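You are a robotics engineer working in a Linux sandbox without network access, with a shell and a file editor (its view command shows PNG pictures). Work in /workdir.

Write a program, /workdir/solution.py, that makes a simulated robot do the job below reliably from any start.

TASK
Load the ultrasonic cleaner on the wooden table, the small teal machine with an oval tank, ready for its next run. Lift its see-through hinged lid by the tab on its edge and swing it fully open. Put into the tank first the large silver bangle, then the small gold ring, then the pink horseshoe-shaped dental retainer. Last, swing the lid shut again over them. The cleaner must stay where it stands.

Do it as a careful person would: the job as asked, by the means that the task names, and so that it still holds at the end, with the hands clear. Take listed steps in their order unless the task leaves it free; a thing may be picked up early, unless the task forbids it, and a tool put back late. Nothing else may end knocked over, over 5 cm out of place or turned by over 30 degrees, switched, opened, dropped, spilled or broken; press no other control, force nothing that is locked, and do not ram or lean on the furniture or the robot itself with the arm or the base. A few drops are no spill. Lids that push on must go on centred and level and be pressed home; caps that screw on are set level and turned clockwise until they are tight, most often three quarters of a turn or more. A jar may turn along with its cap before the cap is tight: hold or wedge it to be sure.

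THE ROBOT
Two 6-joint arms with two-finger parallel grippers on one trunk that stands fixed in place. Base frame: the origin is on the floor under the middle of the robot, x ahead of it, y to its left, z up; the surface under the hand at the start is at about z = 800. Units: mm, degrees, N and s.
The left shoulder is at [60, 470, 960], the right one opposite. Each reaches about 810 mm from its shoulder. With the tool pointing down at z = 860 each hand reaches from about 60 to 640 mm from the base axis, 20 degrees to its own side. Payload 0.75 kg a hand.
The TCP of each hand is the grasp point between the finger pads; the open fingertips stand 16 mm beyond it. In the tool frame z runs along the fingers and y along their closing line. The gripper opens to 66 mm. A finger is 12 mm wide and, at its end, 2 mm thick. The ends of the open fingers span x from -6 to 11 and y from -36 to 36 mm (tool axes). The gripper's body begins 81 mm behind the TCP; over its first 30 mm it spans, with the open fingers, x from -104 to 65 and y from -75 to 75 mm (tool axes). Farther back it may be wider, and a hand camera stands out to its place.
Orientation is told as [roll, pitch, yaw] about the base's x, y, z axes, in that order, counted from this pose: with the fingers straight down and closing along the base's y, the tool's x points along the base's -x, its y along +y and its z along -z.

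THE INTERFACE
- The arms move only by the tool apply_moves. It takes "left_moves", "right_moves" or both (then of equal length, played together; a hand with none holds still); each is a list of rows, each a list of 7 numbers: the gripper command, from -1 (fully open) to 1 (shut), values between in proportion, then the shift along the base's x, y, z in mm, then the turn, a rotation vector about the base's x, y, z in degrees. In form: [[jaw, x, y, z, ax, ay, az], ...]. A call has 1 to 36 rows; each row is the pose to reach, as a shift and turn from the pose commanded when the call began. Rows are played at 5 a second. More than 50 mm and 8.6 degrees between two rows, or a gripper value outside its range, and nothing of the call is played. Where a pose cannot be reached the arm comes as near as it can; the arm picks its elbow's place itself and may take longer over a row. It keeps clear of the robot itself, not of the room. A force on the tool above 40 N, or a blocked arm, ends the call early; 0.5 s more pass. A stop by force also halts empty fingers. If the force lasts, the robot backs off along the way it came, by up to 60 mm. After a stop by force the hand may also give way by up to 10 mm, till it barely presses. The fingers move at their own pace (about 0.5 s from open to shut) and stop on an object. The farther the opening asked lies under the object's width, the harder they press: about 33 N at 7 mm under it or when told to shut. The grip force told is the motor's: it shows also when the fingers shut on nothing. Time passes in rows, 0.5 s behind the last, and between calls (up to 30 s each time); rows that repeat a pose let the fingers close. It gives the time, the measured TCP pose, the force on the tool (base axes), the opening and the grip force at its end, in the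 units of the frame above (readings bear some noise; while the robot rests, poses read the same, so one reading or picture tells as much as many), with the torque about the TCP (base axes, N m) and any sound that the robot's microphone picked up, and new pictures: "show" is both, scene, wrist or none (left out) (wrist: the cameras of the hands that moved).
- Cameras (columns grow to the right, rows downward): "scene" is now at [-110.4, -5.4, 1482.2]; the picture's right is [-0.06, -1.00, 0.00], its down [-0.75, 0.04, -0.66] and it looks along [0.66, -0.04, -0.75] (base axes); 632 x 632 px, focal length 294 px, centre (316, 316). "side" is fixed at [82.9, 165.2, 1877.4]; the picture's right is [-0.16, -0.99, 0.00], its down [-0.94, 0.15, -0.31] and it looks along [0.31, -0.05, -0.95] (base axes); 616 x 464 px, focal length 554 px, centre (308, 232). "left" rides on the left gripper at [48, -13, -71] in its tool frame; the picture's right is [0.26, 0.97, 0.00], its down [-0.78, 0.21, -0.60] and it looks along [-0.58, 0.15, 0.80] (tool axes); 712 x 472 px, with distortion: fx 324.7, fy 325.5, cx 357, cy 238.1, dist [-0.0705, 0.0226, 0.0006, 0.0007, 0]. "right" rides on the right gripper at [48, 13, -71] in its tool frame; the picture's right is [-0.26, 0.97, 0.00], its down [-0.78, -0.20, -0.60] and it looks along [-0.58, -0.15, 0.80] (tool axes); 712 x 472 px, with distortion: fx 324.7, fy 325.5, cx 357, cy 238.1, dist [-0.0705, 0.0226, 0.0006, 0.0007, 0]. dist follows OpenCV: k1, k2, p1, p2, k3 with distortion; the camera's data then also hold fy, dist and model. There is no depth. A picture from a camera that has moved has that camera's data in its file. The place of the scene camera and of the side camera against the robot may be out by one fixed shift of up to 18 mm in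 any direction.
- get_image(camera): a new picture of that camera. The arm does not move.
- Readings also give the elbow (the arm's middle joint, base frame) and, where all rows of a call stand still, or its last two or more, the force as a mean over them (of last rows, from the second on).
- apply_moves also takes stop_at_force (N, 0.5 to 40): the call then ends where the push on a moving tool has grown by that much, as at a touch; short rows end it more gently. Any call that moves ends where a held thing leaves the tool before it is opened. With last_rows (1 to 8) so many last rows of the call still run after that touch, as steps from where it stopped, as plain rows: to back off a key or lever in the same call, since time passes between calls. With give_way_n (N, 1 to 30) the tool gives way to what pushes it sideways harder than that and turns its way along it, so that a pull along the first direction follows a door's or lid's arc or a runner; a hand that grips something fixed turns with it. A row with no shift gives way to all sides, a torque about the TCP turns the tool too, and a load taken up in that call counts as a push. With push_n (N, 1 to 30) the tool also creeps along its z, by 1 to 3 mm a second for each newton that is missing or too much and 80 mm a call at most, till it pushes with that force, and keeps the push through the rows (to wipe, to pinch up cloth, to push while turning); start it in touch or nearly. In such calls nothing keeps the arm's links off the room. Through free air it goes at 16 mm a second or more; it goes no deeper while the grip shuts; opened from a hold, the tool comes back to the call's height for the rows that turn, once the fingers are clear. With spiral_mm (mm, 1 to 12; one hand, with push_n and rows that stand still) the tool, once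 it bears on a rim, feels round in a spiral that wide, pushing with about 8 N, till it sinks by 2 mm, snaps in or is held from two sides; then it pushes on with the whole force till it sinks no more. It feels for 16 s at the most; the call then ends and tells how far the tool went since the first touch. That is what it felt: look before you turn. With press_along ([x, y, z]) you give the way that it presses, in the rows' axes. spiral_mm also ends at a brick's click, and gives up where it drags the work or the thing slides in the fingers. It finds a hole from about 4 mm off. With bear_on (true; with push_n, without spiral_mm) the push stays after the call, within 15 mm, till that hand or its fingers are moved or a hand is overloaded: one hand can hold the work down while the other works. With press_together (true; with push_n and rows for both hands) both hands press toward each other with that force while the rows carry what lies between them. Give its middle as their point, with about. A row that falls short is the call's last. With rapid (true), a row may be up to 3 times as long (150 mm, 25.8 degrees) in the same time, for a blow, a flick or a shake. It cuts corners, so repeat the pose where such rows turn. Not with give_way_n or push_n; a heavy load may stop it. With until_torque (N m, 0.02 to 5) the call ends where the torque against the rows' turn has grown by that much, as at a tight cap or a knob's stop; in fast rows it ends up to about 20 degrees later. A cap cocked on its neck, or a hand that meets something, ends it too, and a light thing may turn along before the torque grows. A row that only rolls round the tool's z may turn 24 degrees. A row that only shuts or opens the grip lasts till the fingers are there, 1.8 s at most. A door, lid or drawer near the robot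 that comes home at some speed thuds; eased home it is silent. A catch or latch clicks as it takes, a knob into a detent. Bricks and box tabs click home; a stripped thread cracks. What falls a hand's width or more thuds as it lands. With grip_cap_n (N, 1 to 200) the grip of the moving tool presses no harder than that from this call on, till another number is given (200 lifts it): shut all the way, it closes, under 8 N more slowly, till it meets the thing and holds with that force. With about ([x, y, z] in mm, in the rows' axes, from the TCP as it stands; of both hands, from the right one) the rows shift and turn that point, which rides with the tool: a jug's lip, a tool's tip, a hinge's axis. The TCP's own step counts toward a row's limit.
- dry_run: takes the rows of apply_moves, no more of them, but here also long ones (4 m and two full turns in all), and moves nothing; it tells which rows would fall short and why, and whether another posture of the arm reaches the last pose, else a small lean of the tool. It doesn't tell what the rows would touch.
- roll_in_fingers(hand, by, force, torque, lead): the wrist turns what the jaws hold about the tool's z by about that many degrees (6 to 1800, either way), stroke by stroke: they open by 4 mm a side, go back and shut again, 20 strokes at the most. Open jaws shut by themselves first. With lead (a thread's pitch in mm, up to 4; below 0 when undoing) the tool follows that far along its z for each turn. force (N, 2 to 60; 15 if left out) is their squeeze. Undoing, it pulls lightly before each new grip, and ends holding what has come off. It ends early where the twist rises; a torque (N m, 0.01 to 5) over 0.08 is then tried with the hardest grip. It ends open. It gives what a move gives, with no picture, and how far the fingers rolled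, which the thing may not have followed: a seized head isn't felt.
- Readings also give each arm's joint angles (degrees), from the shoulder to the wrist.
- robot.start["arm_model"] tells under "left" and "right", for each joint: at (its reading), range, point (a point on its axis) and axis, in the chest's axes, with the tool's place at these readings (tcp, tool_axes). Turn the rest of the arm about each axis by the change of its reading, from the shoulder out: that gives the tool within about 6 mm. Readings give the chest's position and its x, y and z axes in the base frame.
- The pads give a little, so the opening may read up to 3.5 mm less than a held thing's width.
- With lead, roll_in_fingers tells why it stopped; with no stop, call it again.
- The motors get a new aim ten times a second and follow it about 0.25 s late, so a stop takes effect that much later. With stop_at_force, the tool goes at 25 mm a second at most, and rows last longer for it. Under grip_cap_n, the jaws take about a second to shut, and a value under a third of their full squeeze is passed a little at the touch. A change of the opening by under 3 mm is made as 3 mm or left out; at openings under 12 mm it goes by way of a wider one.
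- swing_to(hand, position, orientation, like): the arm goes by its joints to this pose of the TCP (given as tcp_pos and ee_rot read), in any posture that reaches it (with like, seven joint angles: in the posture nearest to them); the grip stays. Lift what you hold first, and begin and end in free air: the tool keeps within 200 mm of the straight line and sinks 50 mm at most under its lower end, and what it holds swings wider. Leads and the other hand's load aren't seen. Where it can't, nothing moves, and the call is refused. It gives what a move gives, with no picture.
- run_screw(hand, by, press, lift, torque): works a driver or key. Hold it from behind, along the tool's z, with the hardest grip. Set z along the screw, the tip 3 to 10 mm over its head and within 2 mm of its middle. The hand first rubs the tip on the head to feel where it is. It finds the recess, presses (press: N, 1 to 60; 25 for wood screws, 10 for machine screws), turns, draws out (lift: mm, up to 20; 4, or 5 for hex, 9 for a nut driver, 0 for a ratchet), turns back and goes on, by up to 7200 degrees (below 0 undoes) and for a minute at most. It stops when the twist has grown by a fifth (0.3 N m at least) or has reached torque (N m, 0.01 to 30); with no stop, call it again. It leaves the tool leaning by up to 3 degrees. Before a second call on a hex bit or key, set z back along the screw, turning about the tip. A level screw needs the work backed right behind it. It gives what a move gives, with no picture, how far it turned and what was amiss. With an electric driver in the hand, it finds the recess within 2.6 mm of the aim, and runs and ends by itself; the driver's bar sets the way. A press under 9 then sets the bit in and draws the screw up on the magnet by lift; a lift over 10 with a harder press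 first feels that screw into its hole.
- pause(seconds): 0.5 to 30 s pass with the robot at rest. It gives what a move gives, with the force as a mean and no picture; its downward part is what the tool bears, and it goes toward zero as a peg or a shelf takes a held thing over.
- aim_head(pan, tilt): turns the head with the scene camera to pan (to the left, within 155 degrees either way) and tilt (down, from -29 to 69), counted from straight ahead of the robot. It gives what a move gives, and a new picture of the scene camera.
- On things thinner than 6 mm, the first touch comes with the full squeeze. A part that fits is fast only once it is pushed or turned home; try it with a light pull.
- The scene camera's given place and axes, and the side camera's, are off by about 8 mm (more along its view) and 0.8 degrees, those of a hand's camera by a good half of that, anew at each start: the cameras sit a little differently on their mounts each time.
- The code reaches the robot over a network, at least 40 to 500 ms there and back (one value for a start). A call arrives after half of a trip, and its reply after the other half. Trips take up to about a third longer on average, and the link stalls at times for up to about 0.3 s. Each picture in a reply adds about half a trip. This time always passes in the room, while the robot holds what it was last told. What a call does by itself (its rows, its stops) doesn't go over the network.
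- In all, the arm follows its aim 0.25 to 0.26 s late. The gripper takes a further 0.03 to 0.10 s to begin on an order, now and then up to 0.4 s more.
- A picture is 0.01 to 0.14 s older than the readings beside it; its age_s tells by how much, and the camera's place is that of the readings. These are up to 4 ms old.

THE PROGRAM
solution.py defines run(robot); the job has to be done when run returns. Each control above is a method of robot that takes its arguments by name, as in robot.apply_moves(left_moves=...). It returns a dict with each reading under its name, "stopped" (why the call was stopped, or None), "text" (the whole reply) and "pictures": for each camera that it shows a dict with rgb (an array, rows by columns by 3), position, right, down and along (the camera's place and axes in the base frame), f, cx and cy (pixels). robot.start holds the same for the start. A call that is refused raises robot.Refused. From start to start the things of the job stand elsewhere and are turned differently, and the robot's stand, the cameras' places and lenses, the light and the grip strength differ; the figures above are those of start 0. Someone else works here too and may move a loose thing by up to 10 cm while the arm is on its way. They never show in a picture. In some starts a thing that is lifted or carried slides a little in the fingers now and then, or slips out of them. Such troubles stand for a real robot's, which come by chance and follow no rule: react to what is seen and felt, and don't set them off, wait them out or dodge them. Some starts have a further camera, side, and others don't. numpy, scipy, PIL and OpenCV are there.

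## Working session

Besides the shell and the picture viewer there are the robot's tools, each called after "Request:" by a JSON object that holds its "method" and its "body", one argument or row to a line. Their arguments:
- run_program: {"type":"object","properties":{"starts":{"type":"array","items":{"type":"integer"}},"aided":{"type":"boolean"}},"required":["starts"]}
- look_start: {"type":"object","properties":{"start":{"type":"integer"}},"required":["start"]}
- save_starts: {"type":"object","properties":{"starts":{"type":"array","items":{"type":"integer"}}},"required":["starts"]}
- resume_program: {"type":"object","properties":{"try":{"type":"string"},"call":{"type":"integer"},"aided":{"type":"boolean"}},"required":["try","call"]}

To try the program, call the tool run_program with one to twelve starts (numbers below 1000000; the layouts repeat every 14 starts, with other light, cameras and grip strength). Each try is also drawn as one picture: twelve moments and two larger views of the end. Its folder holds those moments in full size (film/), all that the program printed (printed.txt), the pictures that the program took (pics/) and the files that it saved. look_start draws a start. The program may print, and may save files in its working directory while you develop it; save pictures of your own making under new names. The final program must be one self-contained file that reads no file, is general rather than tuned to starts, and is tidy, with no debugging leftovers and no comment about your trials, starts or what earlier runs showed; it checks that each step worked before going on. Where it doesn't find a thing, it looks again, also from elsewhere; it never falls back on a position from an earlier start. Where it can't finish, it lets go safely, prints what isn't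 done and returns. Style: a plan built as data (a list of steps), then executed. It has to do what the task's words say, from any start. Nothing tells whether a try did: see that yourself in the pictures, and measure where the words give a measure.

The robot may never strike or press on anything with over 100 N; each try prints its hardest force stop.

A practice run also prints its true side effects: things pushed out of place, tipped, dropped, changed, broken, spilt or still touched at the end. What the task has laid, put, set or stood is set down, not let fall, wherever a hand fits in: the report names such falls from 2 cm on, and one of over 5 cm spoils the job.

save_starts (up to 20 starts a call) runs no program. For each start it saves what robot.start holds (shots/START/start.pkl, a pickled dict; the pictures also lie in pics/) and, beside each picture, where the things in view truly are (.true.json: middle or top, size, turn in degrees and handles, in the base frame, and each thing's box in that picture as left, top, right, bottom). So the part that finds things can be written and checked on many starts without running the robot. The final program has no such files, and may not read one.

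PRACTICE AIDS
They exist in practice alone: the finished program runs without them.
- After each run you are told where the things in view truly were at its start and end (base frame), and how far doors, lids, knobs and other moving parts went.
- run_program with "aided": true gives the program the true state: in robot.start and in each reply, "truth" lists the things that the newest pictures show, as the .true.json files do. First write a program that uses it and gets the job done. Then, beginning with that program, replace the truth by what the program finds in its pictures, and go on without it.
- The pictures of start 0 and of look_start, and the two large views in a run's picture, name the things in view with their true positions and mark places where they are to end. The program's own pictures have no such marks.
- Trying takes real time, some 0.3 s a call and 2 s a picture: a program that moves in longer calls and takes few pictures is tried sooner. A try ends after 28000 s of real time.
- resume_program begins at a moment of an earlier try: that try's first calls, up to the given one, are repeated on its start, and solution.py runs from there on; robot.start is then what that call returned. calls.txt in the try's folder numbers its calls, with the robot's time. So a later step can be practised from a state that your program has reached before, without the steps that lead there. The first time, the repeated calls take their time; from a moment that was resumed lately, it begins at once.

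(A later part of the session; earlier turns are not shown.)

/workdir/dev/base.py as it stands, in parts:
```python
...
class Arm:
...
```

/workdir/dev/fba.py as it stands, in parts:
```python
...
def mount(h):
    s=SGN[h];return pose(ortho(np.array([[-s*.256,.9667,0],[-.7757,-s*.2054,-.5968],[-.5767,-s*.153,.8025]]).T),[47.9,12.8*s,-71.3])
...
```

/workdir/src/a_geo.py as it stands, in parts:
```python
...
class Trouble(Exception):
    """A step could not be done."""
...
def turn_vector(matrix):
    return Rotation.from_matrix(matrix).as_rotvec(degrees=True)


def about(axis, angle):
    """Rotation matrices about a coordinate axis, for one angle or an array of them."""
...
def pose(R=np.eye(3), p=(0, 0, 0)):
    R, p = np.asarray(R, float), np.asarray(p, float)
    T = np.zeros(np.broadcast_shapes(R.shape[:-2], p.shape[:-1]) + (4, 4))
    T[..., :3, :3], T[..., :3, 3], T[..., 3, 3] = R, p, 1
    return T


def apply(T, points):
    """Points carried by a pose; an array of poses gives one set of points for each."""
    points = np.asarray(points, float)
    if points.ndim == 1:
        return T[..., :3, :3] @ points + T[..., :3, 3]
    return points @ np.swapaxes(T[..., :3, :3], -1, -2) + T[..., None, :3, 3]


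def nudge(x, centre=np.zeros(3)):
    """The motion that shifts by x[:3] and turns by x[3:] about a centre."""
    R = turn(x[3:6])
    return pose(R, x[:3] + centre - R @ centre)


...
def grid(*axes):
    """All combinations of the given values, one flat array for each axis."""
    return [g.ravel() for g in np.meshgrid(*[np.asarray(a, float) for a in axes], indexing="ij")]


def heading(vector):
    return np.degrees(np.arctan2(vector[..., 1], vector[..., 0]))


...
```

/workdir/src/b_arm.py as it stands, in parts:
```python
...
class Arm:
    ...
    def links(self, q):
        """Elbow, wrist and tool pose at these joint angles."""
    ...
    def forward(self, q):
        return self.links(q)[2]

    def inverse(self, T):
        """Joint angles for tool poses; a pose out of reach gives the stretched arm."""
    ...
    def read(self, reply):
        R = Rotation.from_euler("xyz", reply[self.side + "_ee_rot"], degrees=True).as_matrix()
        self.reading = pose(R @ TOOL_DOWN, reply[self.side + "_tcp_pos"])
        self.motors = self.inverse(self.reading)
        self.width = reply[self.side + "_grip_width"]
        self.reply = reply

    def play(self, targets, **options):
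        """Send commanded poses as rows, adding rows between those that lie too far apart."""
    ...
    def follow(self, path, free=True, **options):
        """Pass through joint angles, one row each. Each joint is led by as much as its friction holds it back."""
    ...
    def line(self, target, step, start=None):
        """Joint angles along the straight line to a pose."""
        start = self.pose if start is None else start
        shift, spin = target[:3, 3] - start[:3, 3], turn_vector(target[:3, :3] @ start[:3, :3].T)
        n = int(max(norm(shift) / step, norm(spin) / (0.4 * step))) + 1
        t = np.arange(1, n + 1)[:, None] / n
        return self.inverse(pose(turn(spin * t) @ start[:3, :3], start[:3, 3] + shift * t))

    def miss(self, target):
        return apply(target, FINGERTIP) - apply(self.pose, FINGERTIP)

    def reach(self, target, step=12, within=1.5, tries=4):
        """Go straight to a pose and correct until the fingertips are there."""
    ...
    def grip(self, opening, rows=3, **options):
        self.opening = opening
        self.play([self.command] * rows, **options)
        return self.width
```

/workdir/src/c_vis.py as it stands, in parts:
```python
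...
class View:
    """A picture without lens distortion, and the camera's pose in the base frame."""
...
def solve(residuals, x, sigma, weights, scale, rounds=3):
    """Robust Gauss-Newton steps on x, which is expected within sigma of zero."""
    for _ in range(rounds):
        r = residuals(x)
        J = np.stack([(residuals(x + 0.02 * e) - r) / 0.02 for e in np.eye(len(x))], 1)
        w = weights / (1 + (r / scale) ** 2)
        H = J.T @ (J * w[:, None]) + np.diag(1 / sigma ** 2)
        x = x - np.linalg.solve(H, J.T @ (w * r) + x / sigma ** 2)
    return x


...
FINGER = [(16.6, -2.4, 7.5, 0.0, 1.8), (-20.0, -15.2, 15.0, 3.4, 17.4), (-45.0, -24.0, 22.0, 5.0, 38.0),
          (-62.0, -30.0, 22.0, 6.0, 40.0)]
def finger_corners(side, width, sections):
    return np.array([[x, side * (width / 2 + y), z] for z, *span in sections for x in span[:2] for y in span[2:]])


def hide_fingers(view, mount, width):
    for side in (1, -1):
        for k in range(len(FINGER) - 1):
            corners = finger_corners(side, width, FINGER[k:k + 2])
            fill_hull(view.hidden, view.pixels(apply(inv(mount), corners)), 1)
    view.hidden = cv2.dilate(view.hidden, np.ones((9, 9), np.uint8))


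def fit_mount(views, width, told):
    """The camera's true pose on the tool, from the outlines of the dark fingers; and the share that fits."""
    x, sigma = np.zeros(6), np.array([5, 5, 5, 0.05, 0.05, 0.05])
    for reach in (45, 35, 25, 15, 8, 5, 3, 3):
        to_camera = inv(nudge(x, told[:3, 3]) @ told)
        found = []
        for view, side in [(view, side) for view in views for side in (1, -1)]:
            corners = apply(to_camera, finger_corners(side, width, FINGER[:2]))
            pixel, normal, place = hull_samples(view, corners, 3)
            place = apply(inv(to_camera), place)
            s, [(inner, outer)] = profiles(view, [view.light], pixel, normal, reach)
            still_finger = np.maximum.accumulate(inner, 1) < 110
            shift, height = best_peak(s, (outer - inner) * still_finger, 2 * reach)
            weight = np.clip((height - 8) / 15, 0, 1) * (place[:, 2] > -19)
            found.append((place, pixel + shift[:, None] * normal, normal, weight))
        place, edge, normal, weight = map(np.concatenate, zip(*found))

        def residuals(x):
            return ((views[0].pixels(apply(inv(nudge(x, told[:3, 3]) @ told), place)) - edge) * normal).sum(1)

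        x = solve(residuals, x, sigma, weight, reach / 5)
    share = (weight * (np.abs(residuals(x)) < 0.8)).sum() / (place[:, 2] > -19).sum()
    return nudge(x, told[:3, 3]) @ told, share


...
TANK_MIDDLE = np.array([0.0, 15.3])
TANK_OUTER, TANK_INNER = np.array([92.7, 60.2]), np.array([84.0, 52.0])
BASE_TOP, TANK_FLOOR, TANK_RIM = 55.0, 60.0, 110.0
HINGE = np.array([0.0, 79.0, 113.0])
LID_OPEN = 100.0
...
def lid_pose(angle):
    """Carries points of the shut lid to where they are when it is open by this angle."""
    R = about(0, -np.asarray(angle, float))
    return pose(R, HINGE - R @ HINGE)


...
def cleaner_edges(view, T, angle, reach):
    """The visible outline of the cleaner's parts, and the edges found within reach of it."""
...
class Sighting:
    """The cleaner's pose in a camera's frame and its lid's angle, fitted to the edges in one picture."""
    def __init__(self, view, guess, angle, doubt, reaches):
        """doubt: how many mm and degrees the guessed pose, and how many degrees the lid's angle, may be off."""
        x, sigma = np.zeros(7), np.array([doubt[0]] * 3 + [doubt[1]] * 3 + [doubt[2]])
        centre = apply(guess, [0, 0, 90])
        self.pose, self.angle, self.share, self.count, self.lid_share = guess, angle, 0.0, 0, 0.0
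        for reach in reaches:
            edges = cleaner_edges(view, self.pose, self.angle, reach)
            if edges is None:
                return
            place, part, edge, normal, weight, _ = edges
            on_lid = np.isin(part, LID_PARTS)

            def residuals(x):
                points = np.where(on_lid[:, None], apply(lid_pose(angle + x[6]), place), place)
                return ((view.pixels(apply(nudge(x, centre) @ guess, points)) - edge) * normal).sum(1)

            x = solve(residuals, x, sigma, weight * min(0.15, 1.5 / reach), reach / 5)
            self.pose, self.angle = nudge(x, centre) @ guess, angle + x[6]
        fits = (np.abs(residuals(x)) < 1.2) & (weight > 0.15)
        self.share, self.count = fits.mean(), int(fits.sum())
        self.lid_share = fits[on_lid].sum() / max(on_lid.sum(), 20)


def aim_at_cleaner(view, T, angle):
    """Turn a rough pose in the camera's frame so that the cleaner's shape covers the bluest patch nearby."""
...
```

```bash
cd /workdir; sed -i 's/np.array(\[5, 5, 5, 0.05, 0.05, 0.05\])/np.array([5, 5, 5, 0.3, 0.3, 0.3])/' src/c_vis.py
python3 - <<'E'
s=open('src/c_vis.py').read()
s=s.replace('''    """Robust Gauss-Newton steps on x, which is expected within sigma of zero."""''','''    """Robust Gauss-Newton steps on x, which is expected within sigma of zero. Gives x and its covariance."""''')
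s=s.replace('''J.T @ (w * r) + x / sigma ** 2)
    return x
''','''J.T @ (w * r) + x / sigma ** 2)
    return x, inv(H)
''')
s=s.replace("x = solve(residuals, x, sigma, weight, reach / 5)","x = solve(residuals, x, sigma, weight, reach / 5)[0]")
s=s.replace("x = solve(residuals, x, sigma, weight * min(0.15, 1.5 / reach), reach / 5)","x, self.doubt = solve(residuals, x, sigma, weight * min(0.15, 1.5 / reach), reach / 5)")
s=s.replace("centre = apply(guess, [0, 0, 90])","centre = apply(guess, CLEANER_MIDDLE)")
s=s.replace("HINGE = np.array([0.0, 79.0, 113.0])","CLEANER_MIDDLE = np.array([0.0, 0.0, 90.0])\nHINGE = np.array([0.0, 79.0, 113.0])")
open('src/c_vis.py','w').write(s)
E
cat > src/d_room.py <<'E'


# ---------------------------------------------------------------- free space

TABLE = 800.0

# Boxes round the gripper's body and cameras, in the tool frame.
BODY = [([-30, -75, -105], [30, 75, -81]), ([-104, -25, -130], [-30, 25, -85]),
        ([30, -30, -105], [65, 30, -66]), ([-36, -36, -200], [36, 36, -105])]


def box_surface(low, high, spacing):
    points = np.stack(grid(*[np.linspace(a, b, int((b - a) / spacing) + 2) for a, b in zip(low, high)]), 1)
    return points[((points == low) | (points == high)).any(1)]


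BODY_POINTS = np.concatenate([box_surface(low, high, 24) for low, high in BODY])


def finger_points(opening, up_to=FINGER[0][0]):
    """Points along the fingers' edges, from their roots up to a given z."""
    table = np.array(FINGER)[::-1]
    sections = [[z] + [np.interp(z, table[:, 0], column) for column in table.T[1:]]
                for z in np.linspace(table[0, 0], up_to, 9)]
    return np.concatenate([finger_corners(side, opening, sections) for side in (1, -1)])


def beyond(*gaps):
    """Signed distance from a body that is the overlap of slabs, given the distances from each."""
    gaps = np.stack(np.broadcast_arrays(*gaps))
    return np.sqrt((np.maximum(gaps, 0) ** 2).sum(0)) + np.minimum(gaps.max(0), 0)


def box_gap(p, low, high):
    return beyond(*[np.maximum(low[k] - p[..., k], p[..., k] - high[k]) for k in range(3)])


def oval_gap(p, radii):
    x, y = p[..., 0] - TANK_MIDDLE[0], p[..., 1] - TANK_MIDDLE[1] + 1e-6
    k = np.hypot(x / radii[0], y / radii[1])
    return (k - 1) * k / np.hypot(x / radii[0] ** 2, y / radii[1] ** 2)


def cleaner_gap(p, lid):
    """Distance from the cleaner of points in its frame; lid is one angle, or one for each set of points."""
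    z = p[..., 2]
    base = box_gap(p, [-94, -85, 0], [94, 86, BASE_TOP + 7])
    tank = beyond(oval_gap(p, TANK_OUTER), z - TANK_RIM)
    hollow = beyond(oval_gap(p, TANK_INNER), TANK_FLOOR - z)
    p = apply(inv(lid_pose(lid)), p)
    cover = beyond(oval_gap(p, TANK_OUTER), np.abs(p[..., 2] - 114) - 3)
    tab = box_gap(p, [-16, -58, 112], [16, -40, 117])
    return np.minimum(np.maximum(np.minimum(base, tank), -hollow), np.minimum(cover, tab))


def tool_axes(bearing, pitch, spin=0):
    """Fingers leaning by pitch toward a bearing; without spin the hand's camera looks that way too."""
    return about(2, bearing) @ about(1, -np.asarray(pitch, float)) @ about(2, spin) @ TOOL_DOWN


def holding(R, place, point=FINGERTIP):
    """Tool poses with axes R that bring a point of the tool to a place."""
    return pose(R, place - R @ point)


def backed(T, distance):
    return T @ pose(p=[0, 0, -distance])


# ---------------------------------------------------------------- what is known of the scene

class Scene:
    """The cleaner's pose, its lid's angle and the arms' joint offsets, kept up to date by a Kalman filter."""

    OFFSET_DOUBT = np.array([0.5, 0.7, 0.7, 1.5, 1.5, 2.5])

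    def __init__(self, arms):
        self.arms = arms
        self.cleaner, self.lid = None, 0.0
        self.doubt = np.diag(np.r_[np.zeros(6), self.OFFSET_DOUBT, self.OFFSET_DOUBT] ** 2)
        self.last_motors = [arm.motors for arm in arms]

    def set_cleaner(self, T):
        self.cleaner = T
        self.doubt[:6], self.doubt[:, :6] = 0, 0
        self.doubt[:6, :6] = np.diag(np.array([30, 30, 2, 1.5, 1.5, 15]) ** 2)

    def loosen_cleaner(self, mm):
        self.doubt[:6, :6] += np.diag((mm * np.array([1, 1, 0.1, 0.05, 0.05, 0.5])) ** 2)

    def correct(self, arm, residuals, noise):
        """Take in a measurement: residuals(cleaner pose, tool pose) is zero but for noise of this covariance."""
        k = self.arms.index(arm)
        own = np.arange(6) + 6 + 6 * k
        travel = min(norm(arm.motors - self.last_motors[k]), 60)
        self.doubt[own, own] += 0.03 ** 2 + 0.0006 * travel
        self.last_motors[k] = arm.motors
        centre = apply(self.cleaner, CLEANER_MIDDLE)

        def f(x):
            return residuals(nudge(x[:6], centre) @ self.cleaner, arm.forward(arm.joints + x[own]))

        x = np.zeros(18)
        for _ in range(3):
            r = f(x)
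            J = np.stack([(f(x + 0.02 * e) - r) / 0.02 for e in np.eye(18)], 1)
            gain = self.doubt @ J.T @ inv(J @ self.doubt @ J.T + noise)
            x = gain @ (J @ x - r)
        self.doubt -= gain @ J @ self.doubt
        self.cleaner = nudge(x[:6], centre) @ self.cleaner
        for other, change in zip(self.arms, x[6:].reshape(2, 6)):
            other.offsets = other.offsets + change

    def take_sighting(self, arm, sighting):
        def residuals(cleaner, tool):
            T = inv(tool @ arm.mount) @ cleaner
            return np.r_[apply(T, CLEANER_MIDDLE) - apply(sighting.pose, CLEANER_MIDDLE),
                         turn_vector(T[:3, :3] @ sighting.pose[:3, :3].T)]

        self.correct(arm, residuals, sighting.doubt[:6, :6] + np.diag([0.4 ** 2] * 3 + [0.25 ** 2] * 3))

    def gap(self, points, lid=None, floor=TABLE):
        """Distance of points from the table, the robot's own plate and the cleaner."""
        gap = np.minimum(points[..., 2] - floor, np.maximum(points[..., 0] - 200, points[..., 2] - TABLE - 60))
        if self.cleaner is None:
            return gap
        return np.minimum(gap, cleaner_gap(apply(inv(self.cleaner), points), self.lid if lid is None else lid))

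    def clearance(self, arm, q, points, lid=None, floor=TABLE):
        """For each set of joint angles, the least distance of the arm and these tool points from anything."""
        elbow, wrist, T = arm.links(q)
        forearm = elbow[..., None, :] + np.linspace(0, 1, 7)[:, None] * (wrist - elbow)[..., None, :]
        return np.minimum(self.gap(apply(T, points), lid, floor).min(-1), self.gap(forearm, lid).min(-1) - 50)
E
cat > src/e_hand.py <<'E'


# ---------------------------------------------------------------- moving and looking

class Worker:
    def __init__(self, robot):
        self.robot = robot
        self.arms = [Arm(robot, side) for side in ("left", "right")]
        self.scene = Scene(self.arms)
        self.random = np.random.default_rng(0)

    def outline(self, arm):
        points = [BODY_POINTS, finger_points(arm.opening)]
        return np.concatenate(points + ([] if arm.load is None else [arm.load]))

    def travel(self, arm, goal):
        """Go to joint angles through free air, by way of a third posture where the direct way is not clear."""
        start, points = arm.joints, self.outline(arm)
        t = np.linspace(0, 1, 15)[:, None]

        def clearance(q):
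            return self.scene.clearance(arm, q, points, floor=TABLE + 35)

        def way(via):
            return np.concatenate([start + (via - start) * t, via + (goal - via) * t[1:]])

        ends = clearance(np.array([start, goal]))
        needed = np.minimum(30, np.minimum(ends[0] - 2 + 1.5 * np.arange(29), ends[1] - 2 + 1.5 * np.arange(29)[::-1]))
        spread = self.random.normal(size=(400, 6)) * np.linspace(0, 1, 400)[:, None] * [15, 25, 25, 20, 25, 20]
        vias = np.clip((start + goal) / 2 + spread, JOINT_LOW, JOINT_HIGH)
        via = next((via for via in vias if (clearance(way(via)) >= needed).all()), None)
        if via is None:
            raise Trouble("no clear way for the %s arm" % arm.side)
        path = []
        for a, b in ((start, via), (via, goal)):
            n = int((np.abs(b - a) @ [11, 10, 8, 4, 4, 2]) / 55) + 1
            path += [a + (b - a) * k / n for k in range(1, n + 1)]
        if not arm.follow(path):
            raise Trouble("the %s arm was stopped on its way" % arm.side)

    def park(self, arm):
        self.travel(arm, np.array([0.0, -20, 90, 0, 105, 0]))

    def picture(self, arm):
        arm.play([arm.command], show="wrist")
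        view = View(arm.reply["pictures"][arm.side])
        if arm.mount is None:
            told = inv(arm.reading) @ view.pose
            arm.mount, share = fit_mount([view], arm.width, told)
            print('mount', arm.side, share, arm.mount[:3, 3] - told[:3, 3], turn_vector(arm.mount[:3, :3] @ told[:3, :3].T))
        view.pose = arm.pose @ arm.mount
        hide_fingers(view, arm.mount, arm.width)
        return view

    def viewpoints(self, arm, target, distance):
        """Joint angles from which the hand's camera sees a place above the fingers, the easiest first."""
        bearing, pitch, spin = grid(np.arange(-60, 61, 20), np.arange(0, 61, 10), np.arange(-60, 61, 30))
        R = tool_axes(heading(target - arm.shoulder) + bearing, pitch, spin)
        sight = np.array([-0.3, -0.08 * arm.sign, 0.95])
        q = arm.inverse(holding(R, target, [48, 13 * arm.sign, -71] + distance * sight))
        cost = 0.5 * np.abs(bearing) + pitch + 0.2 * np.abs(spin) - 3 * np.minimum(arm.room(q), 8)
        fit = arm.room(q) > 0
        q, cost = q[fit], cost[fit]
        fit = self.scene.clearance(arm, q, self.outline(arm), floor=TABLE + 35) > 25
        return q[fit][np.argsort(cost[fit])]

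    def sight_cleaner(self, arm):
        """Look at the cleaner from where the hand is, and correct the scene by it."""
        view, scene = self.picture(arm), self.scene
        guess = inv(view.pose) @ scene.cleaner
        seen = Sighting(view, guess, scene.lid, (6, 2, 3), (12, 8, 6, 4, 3, 3))
        if seen.share < 0.55:
            guess = aim_at_cleaner(view, guess, scene.lid)
            again = Sighting(view, guess, scene.lid, (20, 6, 3), (24, 24, 16, 12, 8, 6, 4, 3, 3))
            seen = max(seen, again, key=lambda s: s.count)
        d = inv(inv(view.pose) @ scene.cleaner) @ seen.pose
        print('sight', arm.side, 'share %.2f n %d lid %.1f %.2f' % (seen.share, seen.count, seen.angle, seen.lid_share), apply(d, CLEANER_MIDDLE) - CLEANER_MIDDLE, turn_vector(d[:3, :3]))
        self.last = view, seen
        if seen.share < 0.4:
            return None
        scene.take_sighting(arm, seen)
        return seen

    def tab_way(self, arm, angles, first, last, flip, roll):
        """Joint angles that carry the pinched tab through the lid's angles while the tool's pitch changes evenly."""
        pitch = first[..., None] + (last - first)[..., None] * angles / LID_OPEN
        R = about(0, pitch) @ about(1, roll[..., None]) @ about(2, 90 + 180 * flip[..., None]) @ TOOL_DOWN
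        T = pose(R, apply(lid_pose(angles), TAB_PINCH) - R @ PAD_POINT)
        return arm.inverse(self.scene.cleaner @ T)

    def plan_tab(self):
        """The arm and the tool's lean with which the tab is carried most easily."""
        angles = np.linspace(0, LID_OPEN, 9)
        options = []
        for arm in self.arms:
            style = np.array(grid(np.arange(-45, 56, 5), np.arange(-70, 71, 5), (0, 1), (0, -6, 6)))
            q = self.tab_way(arm, angles, *style)
            room = arm.room(q).min(1)
            smooth = np.abs(np.diff(q, axis=1)).max((1, 2)) < 25
            first, last, _, roll = style
            cost = (0.3 * np.abs(first - 10) + 0.15 * np.abs(last - first + 30) + 3 * np.abs(roll) - 3 * np.minimum(room, 10)
                    + 2 * np.maximum(last - 40, 0))
            good = np.flatnonzero((room > 0) & smooth)
            good = good[np.argsort(cost[good])][:150]
            if len(good):
                points = np.concatenate([BODY_POINTS, finger_points(50, -20)])
                gap = self.scene.clearance(arm, q[good], points, lid=angles).min(1)
                options += [(cost[k] - 2 * min(g, 15), arm, style[:, k], room[k], g) for k, g in zip(good, gap) if g > 4]
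        if not options:
            raise Trouble("the lid's tab is out of reach")
        best = min(options, key=lambda option: option[0])
        print('tab plan', best[0], best[1].side, best[2:])
        return best[1:3]


TAB_PINCH = np.array([0.0, -53.5, 114.5])
PAD_POINT = np.array([2.5, 0.0, 11.0])
E
cat > dev/dbg.py <<'E'


import pickle
np.set_printoptions(precision=1,suppress=True,linewidth=200)
LOG=[]
def truth_pose(things):
    t={x['name']:x for x in things};l=t['ultrasonic cleaner lid']
    a=np.array(l['axis'],float);c=t['ultrasonic cleaner']
    return pose(about(2,c['yaw']),[*c['centre'][:2],800])
def overlay(view,T,angle,name):
    im=np.ascontiguousarray(cv2.resize(view.rgb.clip(0,255).astype(np.uint8)[...,::-1],None,fx=2,fy=2,interpolation=cv2.INTER_CUBIC))
    e=cleaner_edges(view,T,angle,3)
    if e is not None:
        place,part,edge,normal,w,shift=e
        for p,n,s,ww in zip(edge,normal,shift,w):
            cv2.circle(im,tuple(np.round((p-n*s)*2+.5).astype(int).tolist()),1,(0,255,0) if ww>.15 and abs(s)<1.2 else (0,0,255),-1)
    cv2.imwrite(name,im)
def dump(): pickle.dump(LOG,open('log.pkl','wb'))
E
cat > dev/t_tab.py <<'E'
import glob,json,time
for f in sorted(glob.glob('src/*.py'))+['dev/dbg.py']:exec(open(f).read())
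class R: pass
for s in range(14):
    r=R();r.start=pickle.load(open(f'shots/{s}/start.pkl','rb'))
    w=Worker(r);w.scene.set_cleaner(truth_pose(json.load(open(f'shots/{s}/pics/000_side.true.json'))['things']))
    t=time.time();print(s,end=' ');w.plan_tab();print([len(w.viewpoints(a,apply(w.scene.cleaner,CLEANER_MIDDLE),260)) for a in w.arms],round(time.time()-t,1))
E
python3 dev/t_tab.py
```

```text
0 tab plan -40.25 right (array([10., 45.,  0.,  0.]), np.float64(19.09068577387488), np.float64(30.88305387913572))
[156, 184] 0.2
1 tab plan -0.75 right (array([10., 55.,  1.,  6.]), np.float64(10.059136369308817), np.float64(26.9077558880929))
[115, 145] 0.2
2 tab plan -29.5 left (array([10., 50.,  0.,  0.]), np.float64(11.016383275031686), np.float64(30.876920453171554))
[182, 129] 0.2
3 tab plan -3.909113213646947 left (array([10., 60.,  0.,  0.]), np.float64(8.636371071215649), np.float64(30.91431760099022))
[140, 127] 0.1
4 tab plan -58.02702433437054 left (array([  5., -25.,   0.,   0.]), np.float64(9.84234144479018), np.float64(29.924692287477455))
[228, 143] 0.1
5 tab plan -48.0 left (array([-30., -60.,   0.,   0.]), np.float64(12.079624469911494), np.float64(15.496787517317216))
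[148, 179] 0.2
6 tab plan -48.0 left (array([-30., -60.,   1.,   0.]), np.float64(10.161746003469034), np.float64(18.096787517317466))
[161, 104] 0.1
7 tab plan -40.25 left (array([10., 45.,  0.,  0.]), np.float64(18.63100153511357), np.float64(30.883053879135765))
[184, 120] 0.1
8 tab plan -45.379910914114404 left (array([-35., -65.,   1.,   0.]), np.float64(9.626636971371468), np.float64(15.72400791857092))
[145, 130] 0.2
9 tab plan -58.5 left (array([  5., -25.,   0.,   0.]), np.float64(17.844775987604976), np.float64(29.924692287477683))
[228, 124] 0.2
10 tab plan -48.0 left (array([-30., -60.,   1.,   0.]), np.float64(12.490811459446391), np.float64(18.09678751731724))
[158, 130] 0.2
11 tab plan -51.0 left (array([-20., -50.,   0.,   0.]), np.float64(12.716616606272538), np.float64(20.57671470749858))
[176, 117] 0.1
12 tab plan -51.0 left (array([10., 40.,  0.,  0.]), np.float64(10.575644191579798), np.float64(30.88726327233462))
[193, 184] 0.2
13 tab plan -54.0 left (array([-10., -40.,   0.,   0.]), np.float64(11.87698335895304), np.float64(24.955467598673522))
[192, 161] 0.2
```

```bash
cd /workdir; cat > dev/e3.py <<'E'
def run(robot):
    w=Worker(robot);sc=w.scene
    C0=truth_pose(robot.start['truth'])
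    sc.set_cleaner(nudge(np.array([8,-6,0,0,0,4.]),C0[:3,3])@C0)
    def state(tag):
        d=inv(C0)@sc.cleaner
        print(tag,'C err',d[:3,3],turn_vector(d[:3,:3]),'off',[a.offsets for a in w.arms])
    def look(arm,tag):
        s=w.sight_cleaner(arm);v,seen=w.last;overlay(v,seen.pose,seen.angle,tag+'.png');state(tag)
        LOG.append(dict(arm.reply,tag=tag,hand=arm.side,mount=arm.mount,tool=arm.pose,C=sc.cleaner,lid=sc.lid))
    def lidtruth(arm,tag):
        r=robot.apply_moves(**{arm.side+'_moves':[[1-2*arm.opening/66,0,0,0,0,0,0]]},show='both')
        t={x['name']:x for x in r['truth']}
        print(tag,'TRUE lid',t.get('ultrasonic cleaner lid',{}).get('now'),t.get('ultrasonic cleaner',{}).get('centre'),t.get('ultrasonic cleaner',{}).get('yaw'),t.get('ultrasonic cleaner',{}).get('tilt'),'F',r[arm.side+'_wrist_force'],'w',r[arm.side+'_grip_width'],r[arm.side+'_gripper_force'],'t',r['time_s'])
        LOG.append(dict(r,tag=tag,hand=arm.side,mount=arm.mount,tool=arm.pose,C=sc.cleaner,lid=sc.lid))
    try:
        for a in w.arms: w.park(a)
        for a in w.arms[::-1]:
            qs=w.viewpoints(a,apply(sc.cleaner,CLEANER_MIDDLE),260)
            w.travel(a,qs[0]);look(a,a.side+'0')
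            q=w.viewpoints(a,apply(sc.cleaner,CLEANER_MIDDLE),220)[:60]
            w.travel(a,q[np.argmax(norm(q-qs[0],axis=1))]);look(a,a.side+'1')
            if a.side=='right': w.park(a)
        arm,style=w.plan_tab()
        if arm.side=='right': w.park(w.arms[0])
        def way(angles): return w.tab_way(arm,np.array(angles,float),*style)
        T=arm.forward(way([0])[0])
        w.travel(arm,arm.inverse(backed(T,70)));look(arm,'pre0')
        T=arm.forward(way([0])[0])
        arm.reach(backed(T,25));look(arm,'pre1')
        T=arm.forward(way([0])[0])
        print(arm.reach(T,step=6),arm.miss(T));look(arm,'at')
        T=arm.forward(way([0])[0]);print('miss',arm.miss(T))
        print('grip',arm.grip(0,rows=7,grip_cap_n=12));lidtruth(arm,'grip')
        for a0 in range(0,100,20):
            an=np.arange(a0+2,a0+21,2.)
            ok=arm.follow(way(an),free=False);sc.lid=an[-1]
            print(ok,arm.reply['stopped'],'miss',arm.miss(arm.forward(way([an[-1]])[0])))
            lidtruth(arm,'a%d'%an[-1])
            if not ok: break
        arm.grip(66,rows=4);lidtruth(arm,'open')
        arm.follow(arm.line(pose(p=[0,0,20])@backed(arm.pose,40),8));lidtruth(arm,'back')
        for a in (arm,w.arms[1-w.arms.index(arm)]):
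            tgt=apply(sc.cleaner,[0,15,90])
            q=w.viewpoints(a,tgt,230)
            eye=apply(inv(sc.cleaner),(a.forward(q)@a.mount)[:,:3,3])
            for i,e in enumerate(([0,0,330],[0,-120,250],[130,-40,260],[-130,-40,260])):
                w.travel(a,q[np.argmin(norm(eye-e,axis=1))]);look(a,a.side+'in%d'%i)
            w.park(a)
        L,Rr=w.arms
        w.travel(Rr,Rr.inverse(pose(tool_axes(50,0,0),[300,-130,1080])))
        w.travel(L,L.inverse(pose(tool_axes(-62,70,0),[270,130,1120])))
        for sp in (0,-50,40,130):
            w.travel(Rr,Rr.inverse(pose(tool_axes(50,0,sp),[300,-130,1080])))
            w.picture(L);LOG.append(dict(L.reply,tag='body',hand='left',mount=L.mount,tool=L.pose,other=Rr.pose))
    finally: dump()
E
cat src/*.py dev/dbg.py dev/e3.py > solution.py
```

```text
(no output)
```

Request:
{"method": "run_program", "body": {
  "starts": [12],
  "aided": true
}}

```text
start 12: the program ran to its end; ended at 186 s after 79 calls; force stops 0; side effects: none; picture: runs/006_start12/film.png
truly, at the start (base frame, mm): ultrasonic cleaner lid middle [379.0, 17.0, 914.0], turned to -0.0 degrees (shut 0.0, open 100.0); silver bangle middle [379.0, -221.0, 803.0], turned 179.0 degrees; ultrasonic cleaner middle [366.0, 15.0, 855.0], turned -84.0 degrees; gold ring middle [523.0, -162.0, 802.0], turned -33.0 degrees; dental retainer middle [410.0, 182.0, 805.0], turned -34.0 degrees; ultrasonic start button middle [307.0, -37.0, 859.0], slid to -0.0 (shut 0.0, open 4.0)
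truly, at the end (base frame, mm): ultrasonic cleaner lid middle [460.0, 20.0, 978.0], turned to 99.6 degrees (shut 0.0, open 100.0); silver bangle middle [379.0, -221.0, 803.0], turned 179.0 degrees; ultrasonic cleaner middle [369.0, 14.0, 855.0], turned -86.0 degrees; gold ring middle [523.0, -162.0, 802.0], turned -33.0 degrees; dental retainer middle [410.0, 182.0, 805.0], turned -34.0 degrees; ultrasonic start button middle [308.0, -36.0, 859.0], slid to -0.0 (shut 0.0, open 4.0); ultrasonic cleaner cord middle [564.0, -54.0, 809.0]
truly, parts that move: ultrasonic cleaner lid turns from 0 (shut) to 100 (open) degrees: -0 at the start, -0 to 99.6 on the way, 99.6 at the end; ultrasonic start button slides from 0 (shut) to 4 (open) mm: -0 at the start, -0 to -0 on the way, -0 at the end
.3  4. ]
a20 TRUE lid 20.3 [366.0, 15.0, 855.0] -84.0 0 F [2.0, -0.1, -9.1] w 31.7 9.9 t 71.3
True None miss [2.3 0.5 3.6]
a40 TRUE lid 39.1 [366.0, 15.0, 855.0] -83.0 0 F [-8.9, 16.7, -3.5] w 31.9 10.1 t 74.8
True None miss [0.6 1.3 1.5]
a60 TRUE lid 60.1 [366.0, 14.0, 856.0] -83.0 1 F [-12.6, 27.3, -9.4] w 31.7 10.1 t 78.4
True None miss [0.  1.5 2.2]
a80 TRUE lid 80.1 [367.0, 14.0, 856.0] -84.0 1 F [-13.7, 26.2, -9.5] w 31.7 10.6 t 81.9
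True None miss [-0.3  4.4  1.5]
a100 TRUE lid 99.6 [369.0, 13.0, 856.0] -86.0 0 F [8.2, -12.8, 9.9] w 31.9 10.5 t 85.4
open TRUE lid 99.6 [369.0, 14.0, 855.0] -86.0 0 F [-13.3, 23.3, -8.4] w 65.9 0.1 t 87.9
back TRUE lid 99.6 [369.0, 14.0, 855.0] -86.0 0 F [-1.9, 6.0, -0.6] w 65.9 0.0 t 91.0
sight left share 0.80 n 356 lid 99.7 0.94 [ 3.1  4.1 -1.7] [-0.1 -0.8 -2.6]
leftin0 C err [-6.3 -0.5  0.3] [ 0.   0.7 -0.2] off [array([-0.5, -0.1,  0. , -0.3,  2.3, -2.8]), array([ 0.4,  0.2,  0.1, -0.6, -0.8, -2.4])]
sight left share 0.96 n 356 lid 99.7 0.99 [-2.4  5.5  0.5] [-0.5  0.2 -0.9]
leftin1 C err [-4.9 -0.1  0.4] [-0.   0.7 -0.2] off [array([-0.1,  0. , -0.3, -0. ,  2.3, -2.2]), array([ 0.3,  0.1,  0.1, -0.6, -0.7, -2.5])]
sight left share 0.88 n 338 lid 99.5 0.88 [-0.9 -2.5  0.3] [-0.9 -0.3 -1.1]
leftin2 C err [-4.8 -0.3  0.2] [-0.1  0.6 -0.3] off [array([-0.1,  0.1, -0.3, -0.3,  2. , -1.9]), array([ 0.3,  0.2,  0.1, -0.7, -0.7, -2.4])]
sight left share 0.80 n 296 lid 101.9 0.77 [ 4.4 -0.6 -1. ] [-0.7 -0.8 -1.4]
leftin3 C err [-3.3 -0.1  0.1] [-0.1  0.4 -0.7] off [array([-0.4, -0.2,  0.2, -0.4,  1.8, -1.9]), array([ 0.3,  0.2,  0. , -0.8, -0.5, -2.1])]
sight right share 0.82 n 435 lid 99.4 0.82 [ 3.3  4.4 -1.5] [-0.1  0.2 -2. ]
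rightin0 C err [-3.7  0.2 -0.4] [ 0.   0.5 -0.7] off [array([-0.3, -0.2,  0.2, -0.5,  1.8, -1.9]), array([ 0.9,  0. ,  0.1, -0.8, -0.6, -2.8])]
sight right share 0.96 n 413 lid 98.2 0.96 [-0.3  0.   1.4] [-0.6  0.  -0.8]
rightin1 C err [-3.2  0.  -0.2] [ 0.   0.4 -0.8] off [array([-0.3, -0.2,  0.2, -0.4,  1.8, -2. ]), array([ 1. , -0. ,  0.4, -1.1, -0.8, -2.9])]
sight right share 0.77 n 293 lid 100.0 0.78 [-1.1  0.3 -1.7] [ 0.1 -0.  -0.2]
rightin2 C err [-3.1  0.  -0. ] [ 0.   0.4 -0.8] off [array([-0.3, -0.2,  0.2, -0.4,  1.8, -2. ]), array([ 0.9, -0.2,  0.4, -1.1, -0.5, -3. ])]
sight right share 0.82 n 342 lid 101.3 0.95 [ 1.3  0.8 -1. ] [ 2.2  0.2 -0.2]
rightin3 C err [-3.2  1.8 -0.3] [ 0.3  0.5 -0.5] off [array([-0.3, -0.1,  0.1, -0.7,  1.7, -1.7]), array([ 0.7, -0.3,  0.4, -0.6, -0.8, -3.8])]
```

```bash
cd /workdir; head -30 runs/006_start12/printed.txt; ls runs/006_start12 runs/006_start12/pics | head -100
```

```text
mount right 0.9443164581948138 [ 5.4 -2.2 -3.7] [ 0.2  0.1 -0.1]
sight right share 0.94 n 375 lid 0.2 0.94 [-7.2 -7.5  0.4] [-1.1  1.3 -7. ]
right0 C err [ 3.   1.9 -0. ] [-0.5  0.6 -2.6] off [array([0., 0., 0., 0., 0., 0.]), array([-0. ,  0. ,  0. , -0.8,  0.1, -0.5])]
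sight right share 0.84 n 267 lid -0.4 0.82 [-2.2 -2.2  1.4] [-0.2 -0.8  0. ]
right1 C err [-1.6  2.1  0. ] [-0.4  0.6 -1.1] off [array([0., 0., 0., 0., 0., 0.]), array([-0.2,  0.2, -0. , -0.6, -0.5, -2. ])]
mount left 0.9768230526946312 [  0.7  -2.  -14.3] [ 0.1  0.  -0. ]
sight left share 0.95 n 365 lid -0.4 0.95 [ 7.4 -3.4  2.7] [ 0.4 -2.1  3.7]
left0 C err [ 0.3 -2.  -0.3] [-0.1 -0.1  0.9] off [array([-0.2,  0.1,  0. , -0.2,  1. , -1.9]), array([ 0.3,  0.1,  0.2, -0.9, -0.1, -3.6])]
sight left share 0.82 n 243 lid -0.3 0.80 [-0.4 -1.9  1.5] [-0.1  0.3 -0.5]
left1 C err [ 0.1 -2.8 -0.2] [-0.3  0.   0.8] off [array([-0.3,  0.3,  0. , -0.1,  0.9, -1.9]), array([ 0.3,  0.1,  0.2, -0.8, -0. , -3.5])]
tab plan -51.0 left (array([10., 40.,  1.,  0.]), np.float64(12.588304406022274), np.float64(30.528666934697398))
sight left share 0.78 n 276 lid -0.8 0.61 [-1.1 -0.5 -1.4] [-0.2 -0.   0.4]
pre0 C err [-0.9 -2.3 -0.3] [-0.2  0.1  0.7] off [array([-0.3,  0.1,  0.1, -0.3,  0.8, -2.2]), array([ 0.3,  0.1,  0.1, -0.8, -0.2, -3.4])]
sight left share 0.73 n 293 lid -0.6 0.68 [-1.  -0.8  0.8] [ 0.8 -0.4  0.5]
pre1 C err [-3.  -2.8 -0.2] [-0.2  0.3  0.3] off [array([-0.5,  0.2, -0. , -0.1,  1.3, -3. ]), array([ 0.4,  0.2,  0.1, -0.7, -0.3, -2.9])]
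True [ 0.3  0.6 -0.6]
sight left share 0.64 n 268 lid -0.3 0.53 [-0.5  0.   0.1] [ 0.4 -0.2  0.5]
at C err [-3.5 -2.3 -0.2] [-0.1  0.3  0.2] off [array([-0.5,  0.2, -0. , -0.1,  1.3, -3.3]), array([ 0.4,  0.2,  0.1, -0.7, -0.4, -2.8])]
miss [ 0.6  0.9 -0.6]
grip 31.7
grip TRUE lid -0.0 [366.0, 15.0, 855.0] -84.0 0 F [0.6, -1.1, 3.0] w 31.7 10.0 t 67.6
True None miss [ 1.9 -0.3  4. ]
a20 TRUE lid 20.3 [366.0, 15.0, 855.0] -84.0 0 F [2.0, -0.1, -9.1] w 31.7 9.9 t 71.3
True None miss [2.3 0.5 3.6]
a40 TRUE lid 39.1 [366.0, 15.0, 855.0] -83.0 0 F [-8.9, 16.7, -3.5] w 31.9 10.1 t 74.8
True None miss [0.6 1.3 1.5]
a60 TRUE lid 60.1 [366.0, 14.0, 856.0] -83.0 1 F [-12.6, 27.3, -9.4] w 31.7 10.1 t 78.4
True None miss [0.  1.5 2.2]
a80 TRUE lid 80.1 [367.0, 14.0, 856.0] -84.0 1 F [-13.7, 26.2, -9.5] w 31.7 10.6 t 81.9
True None miss [-0.3  4.4  1.5]
runs/006_start12:
at.png
calls.txt
film
film.png
left0.png
left1.png
leftin0.png
leftin1.png
leftin2.png
leftin3.png
log.pkl
pics
pre0.png
pre1.png
printed.txt
right0.png
right1.png
rightin0.png
rightin1.png
rightin2.png
rightin3.png
solution.py

runs/006_start12/pics:
000_left.json
000_left.png
000_right.json
000_right.png
000_scene.json
000_scene.png
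000_side.json
000_side.png
007_right.json
007_right.png
011_right.json
011_right.png
018_left.json
018_left.png
022_left.json
022_left.png
025_left.json
025_left.png
030_left.json
030_left.png
034_left.json
034_left.png
037_left.json
037_left.png
037_scene.json
037_scene.png
039_left.json
039_left.png
039_scene.json
039_scene.png
041_left.json
041_left.png
041_scene.json
041_scene.png
043_left.json
043_left.png
043_scene.json
043_scene.png
045_left.json
045_left.png
045_scene.json
045_scene.png
047_left.json
047_left.png
047_scene.json
047_scene.png
049_left.json
049_left.png
049_scene.json
049_scene.png
051_left.json
051_left.png
051_scene.json
051_scene.png
055_left.json
055_left.png
058_left.json
058_left.png
060_left.json
060_left.png
065_left.json
065_left.png
071_right.json
071_right.png
073_right.json
073_right.png
077_right.json
077_right.png
081_right.json
081_right.png
090_left.json
090_left.png
092_left.json
092_left.png
096_left.json
```

View /workdir/runs/006_start12/film.png

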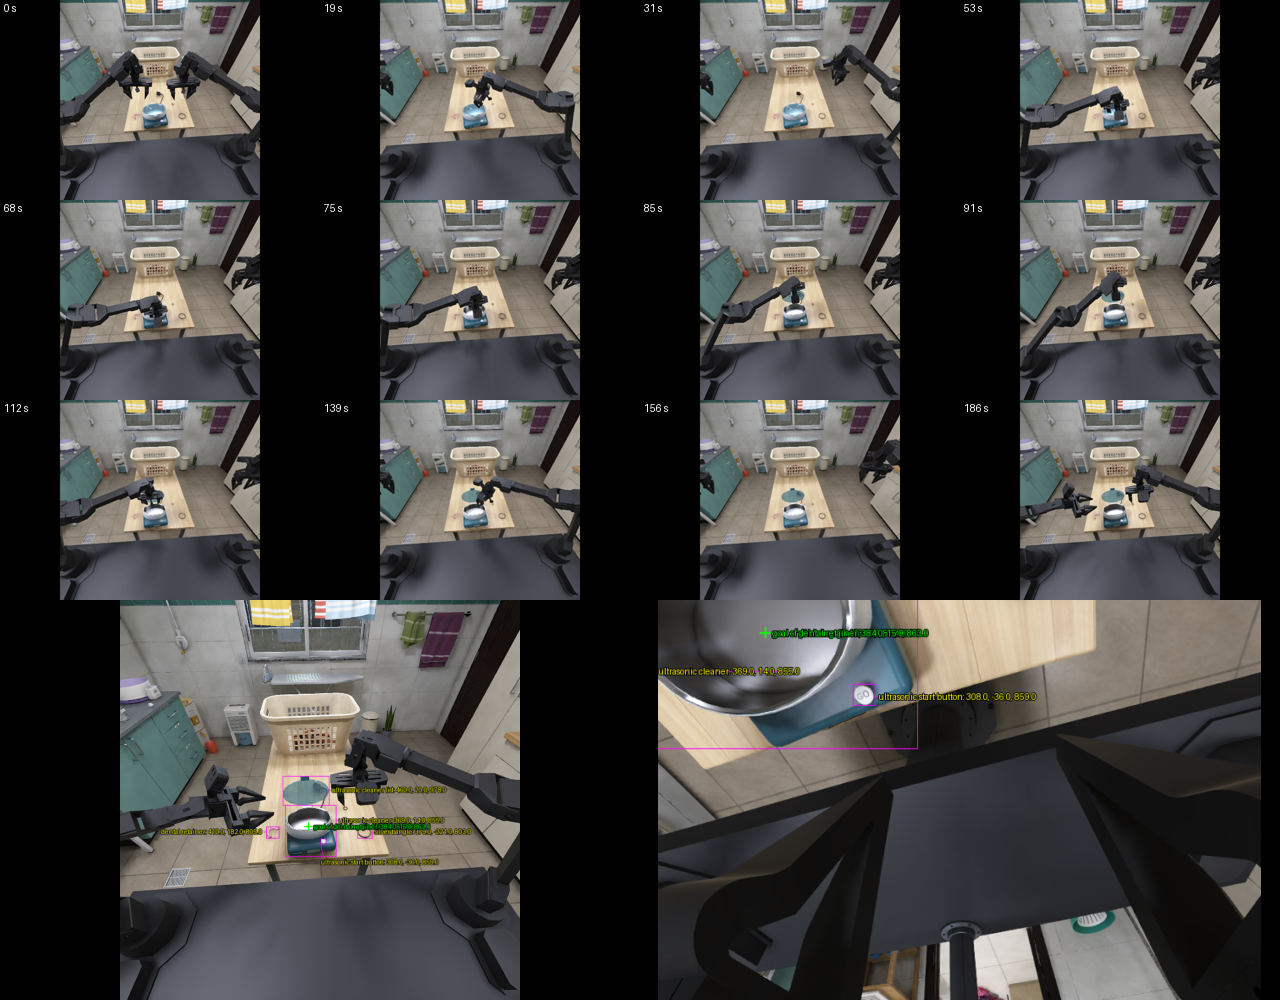

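```bash
cd /workdir; python3 - <<'E'
import cv2,numpy as np,glob
d='runs/006_start12/'
ims=[cv2.resize(cv2.imread(d+n+'.png'),None,fx=.6,fy=.6,interpolation=cv2.INTER_AREA) for n in('leftin0','leftin1','leftin2','rightin0','rightin1','rightin3')]
cv2.imwrite('v/in.png',np.vstack([np.hstack(ims[i:i+2]) for i in(0,2,4)]))
fs=sorted(glob.glob(d+'pics/*left.png'))[-4:]
ims=[np.clip(255*(cv2.imread(f)/255.)**.6,0,255).astype(np.uint8) for f in fs]
cv2.imwrite('v/body.png',np.vstack([np.hstack(ims[i:i+2]) for i in(0,2)]))
E
```

```text
(no output)
```

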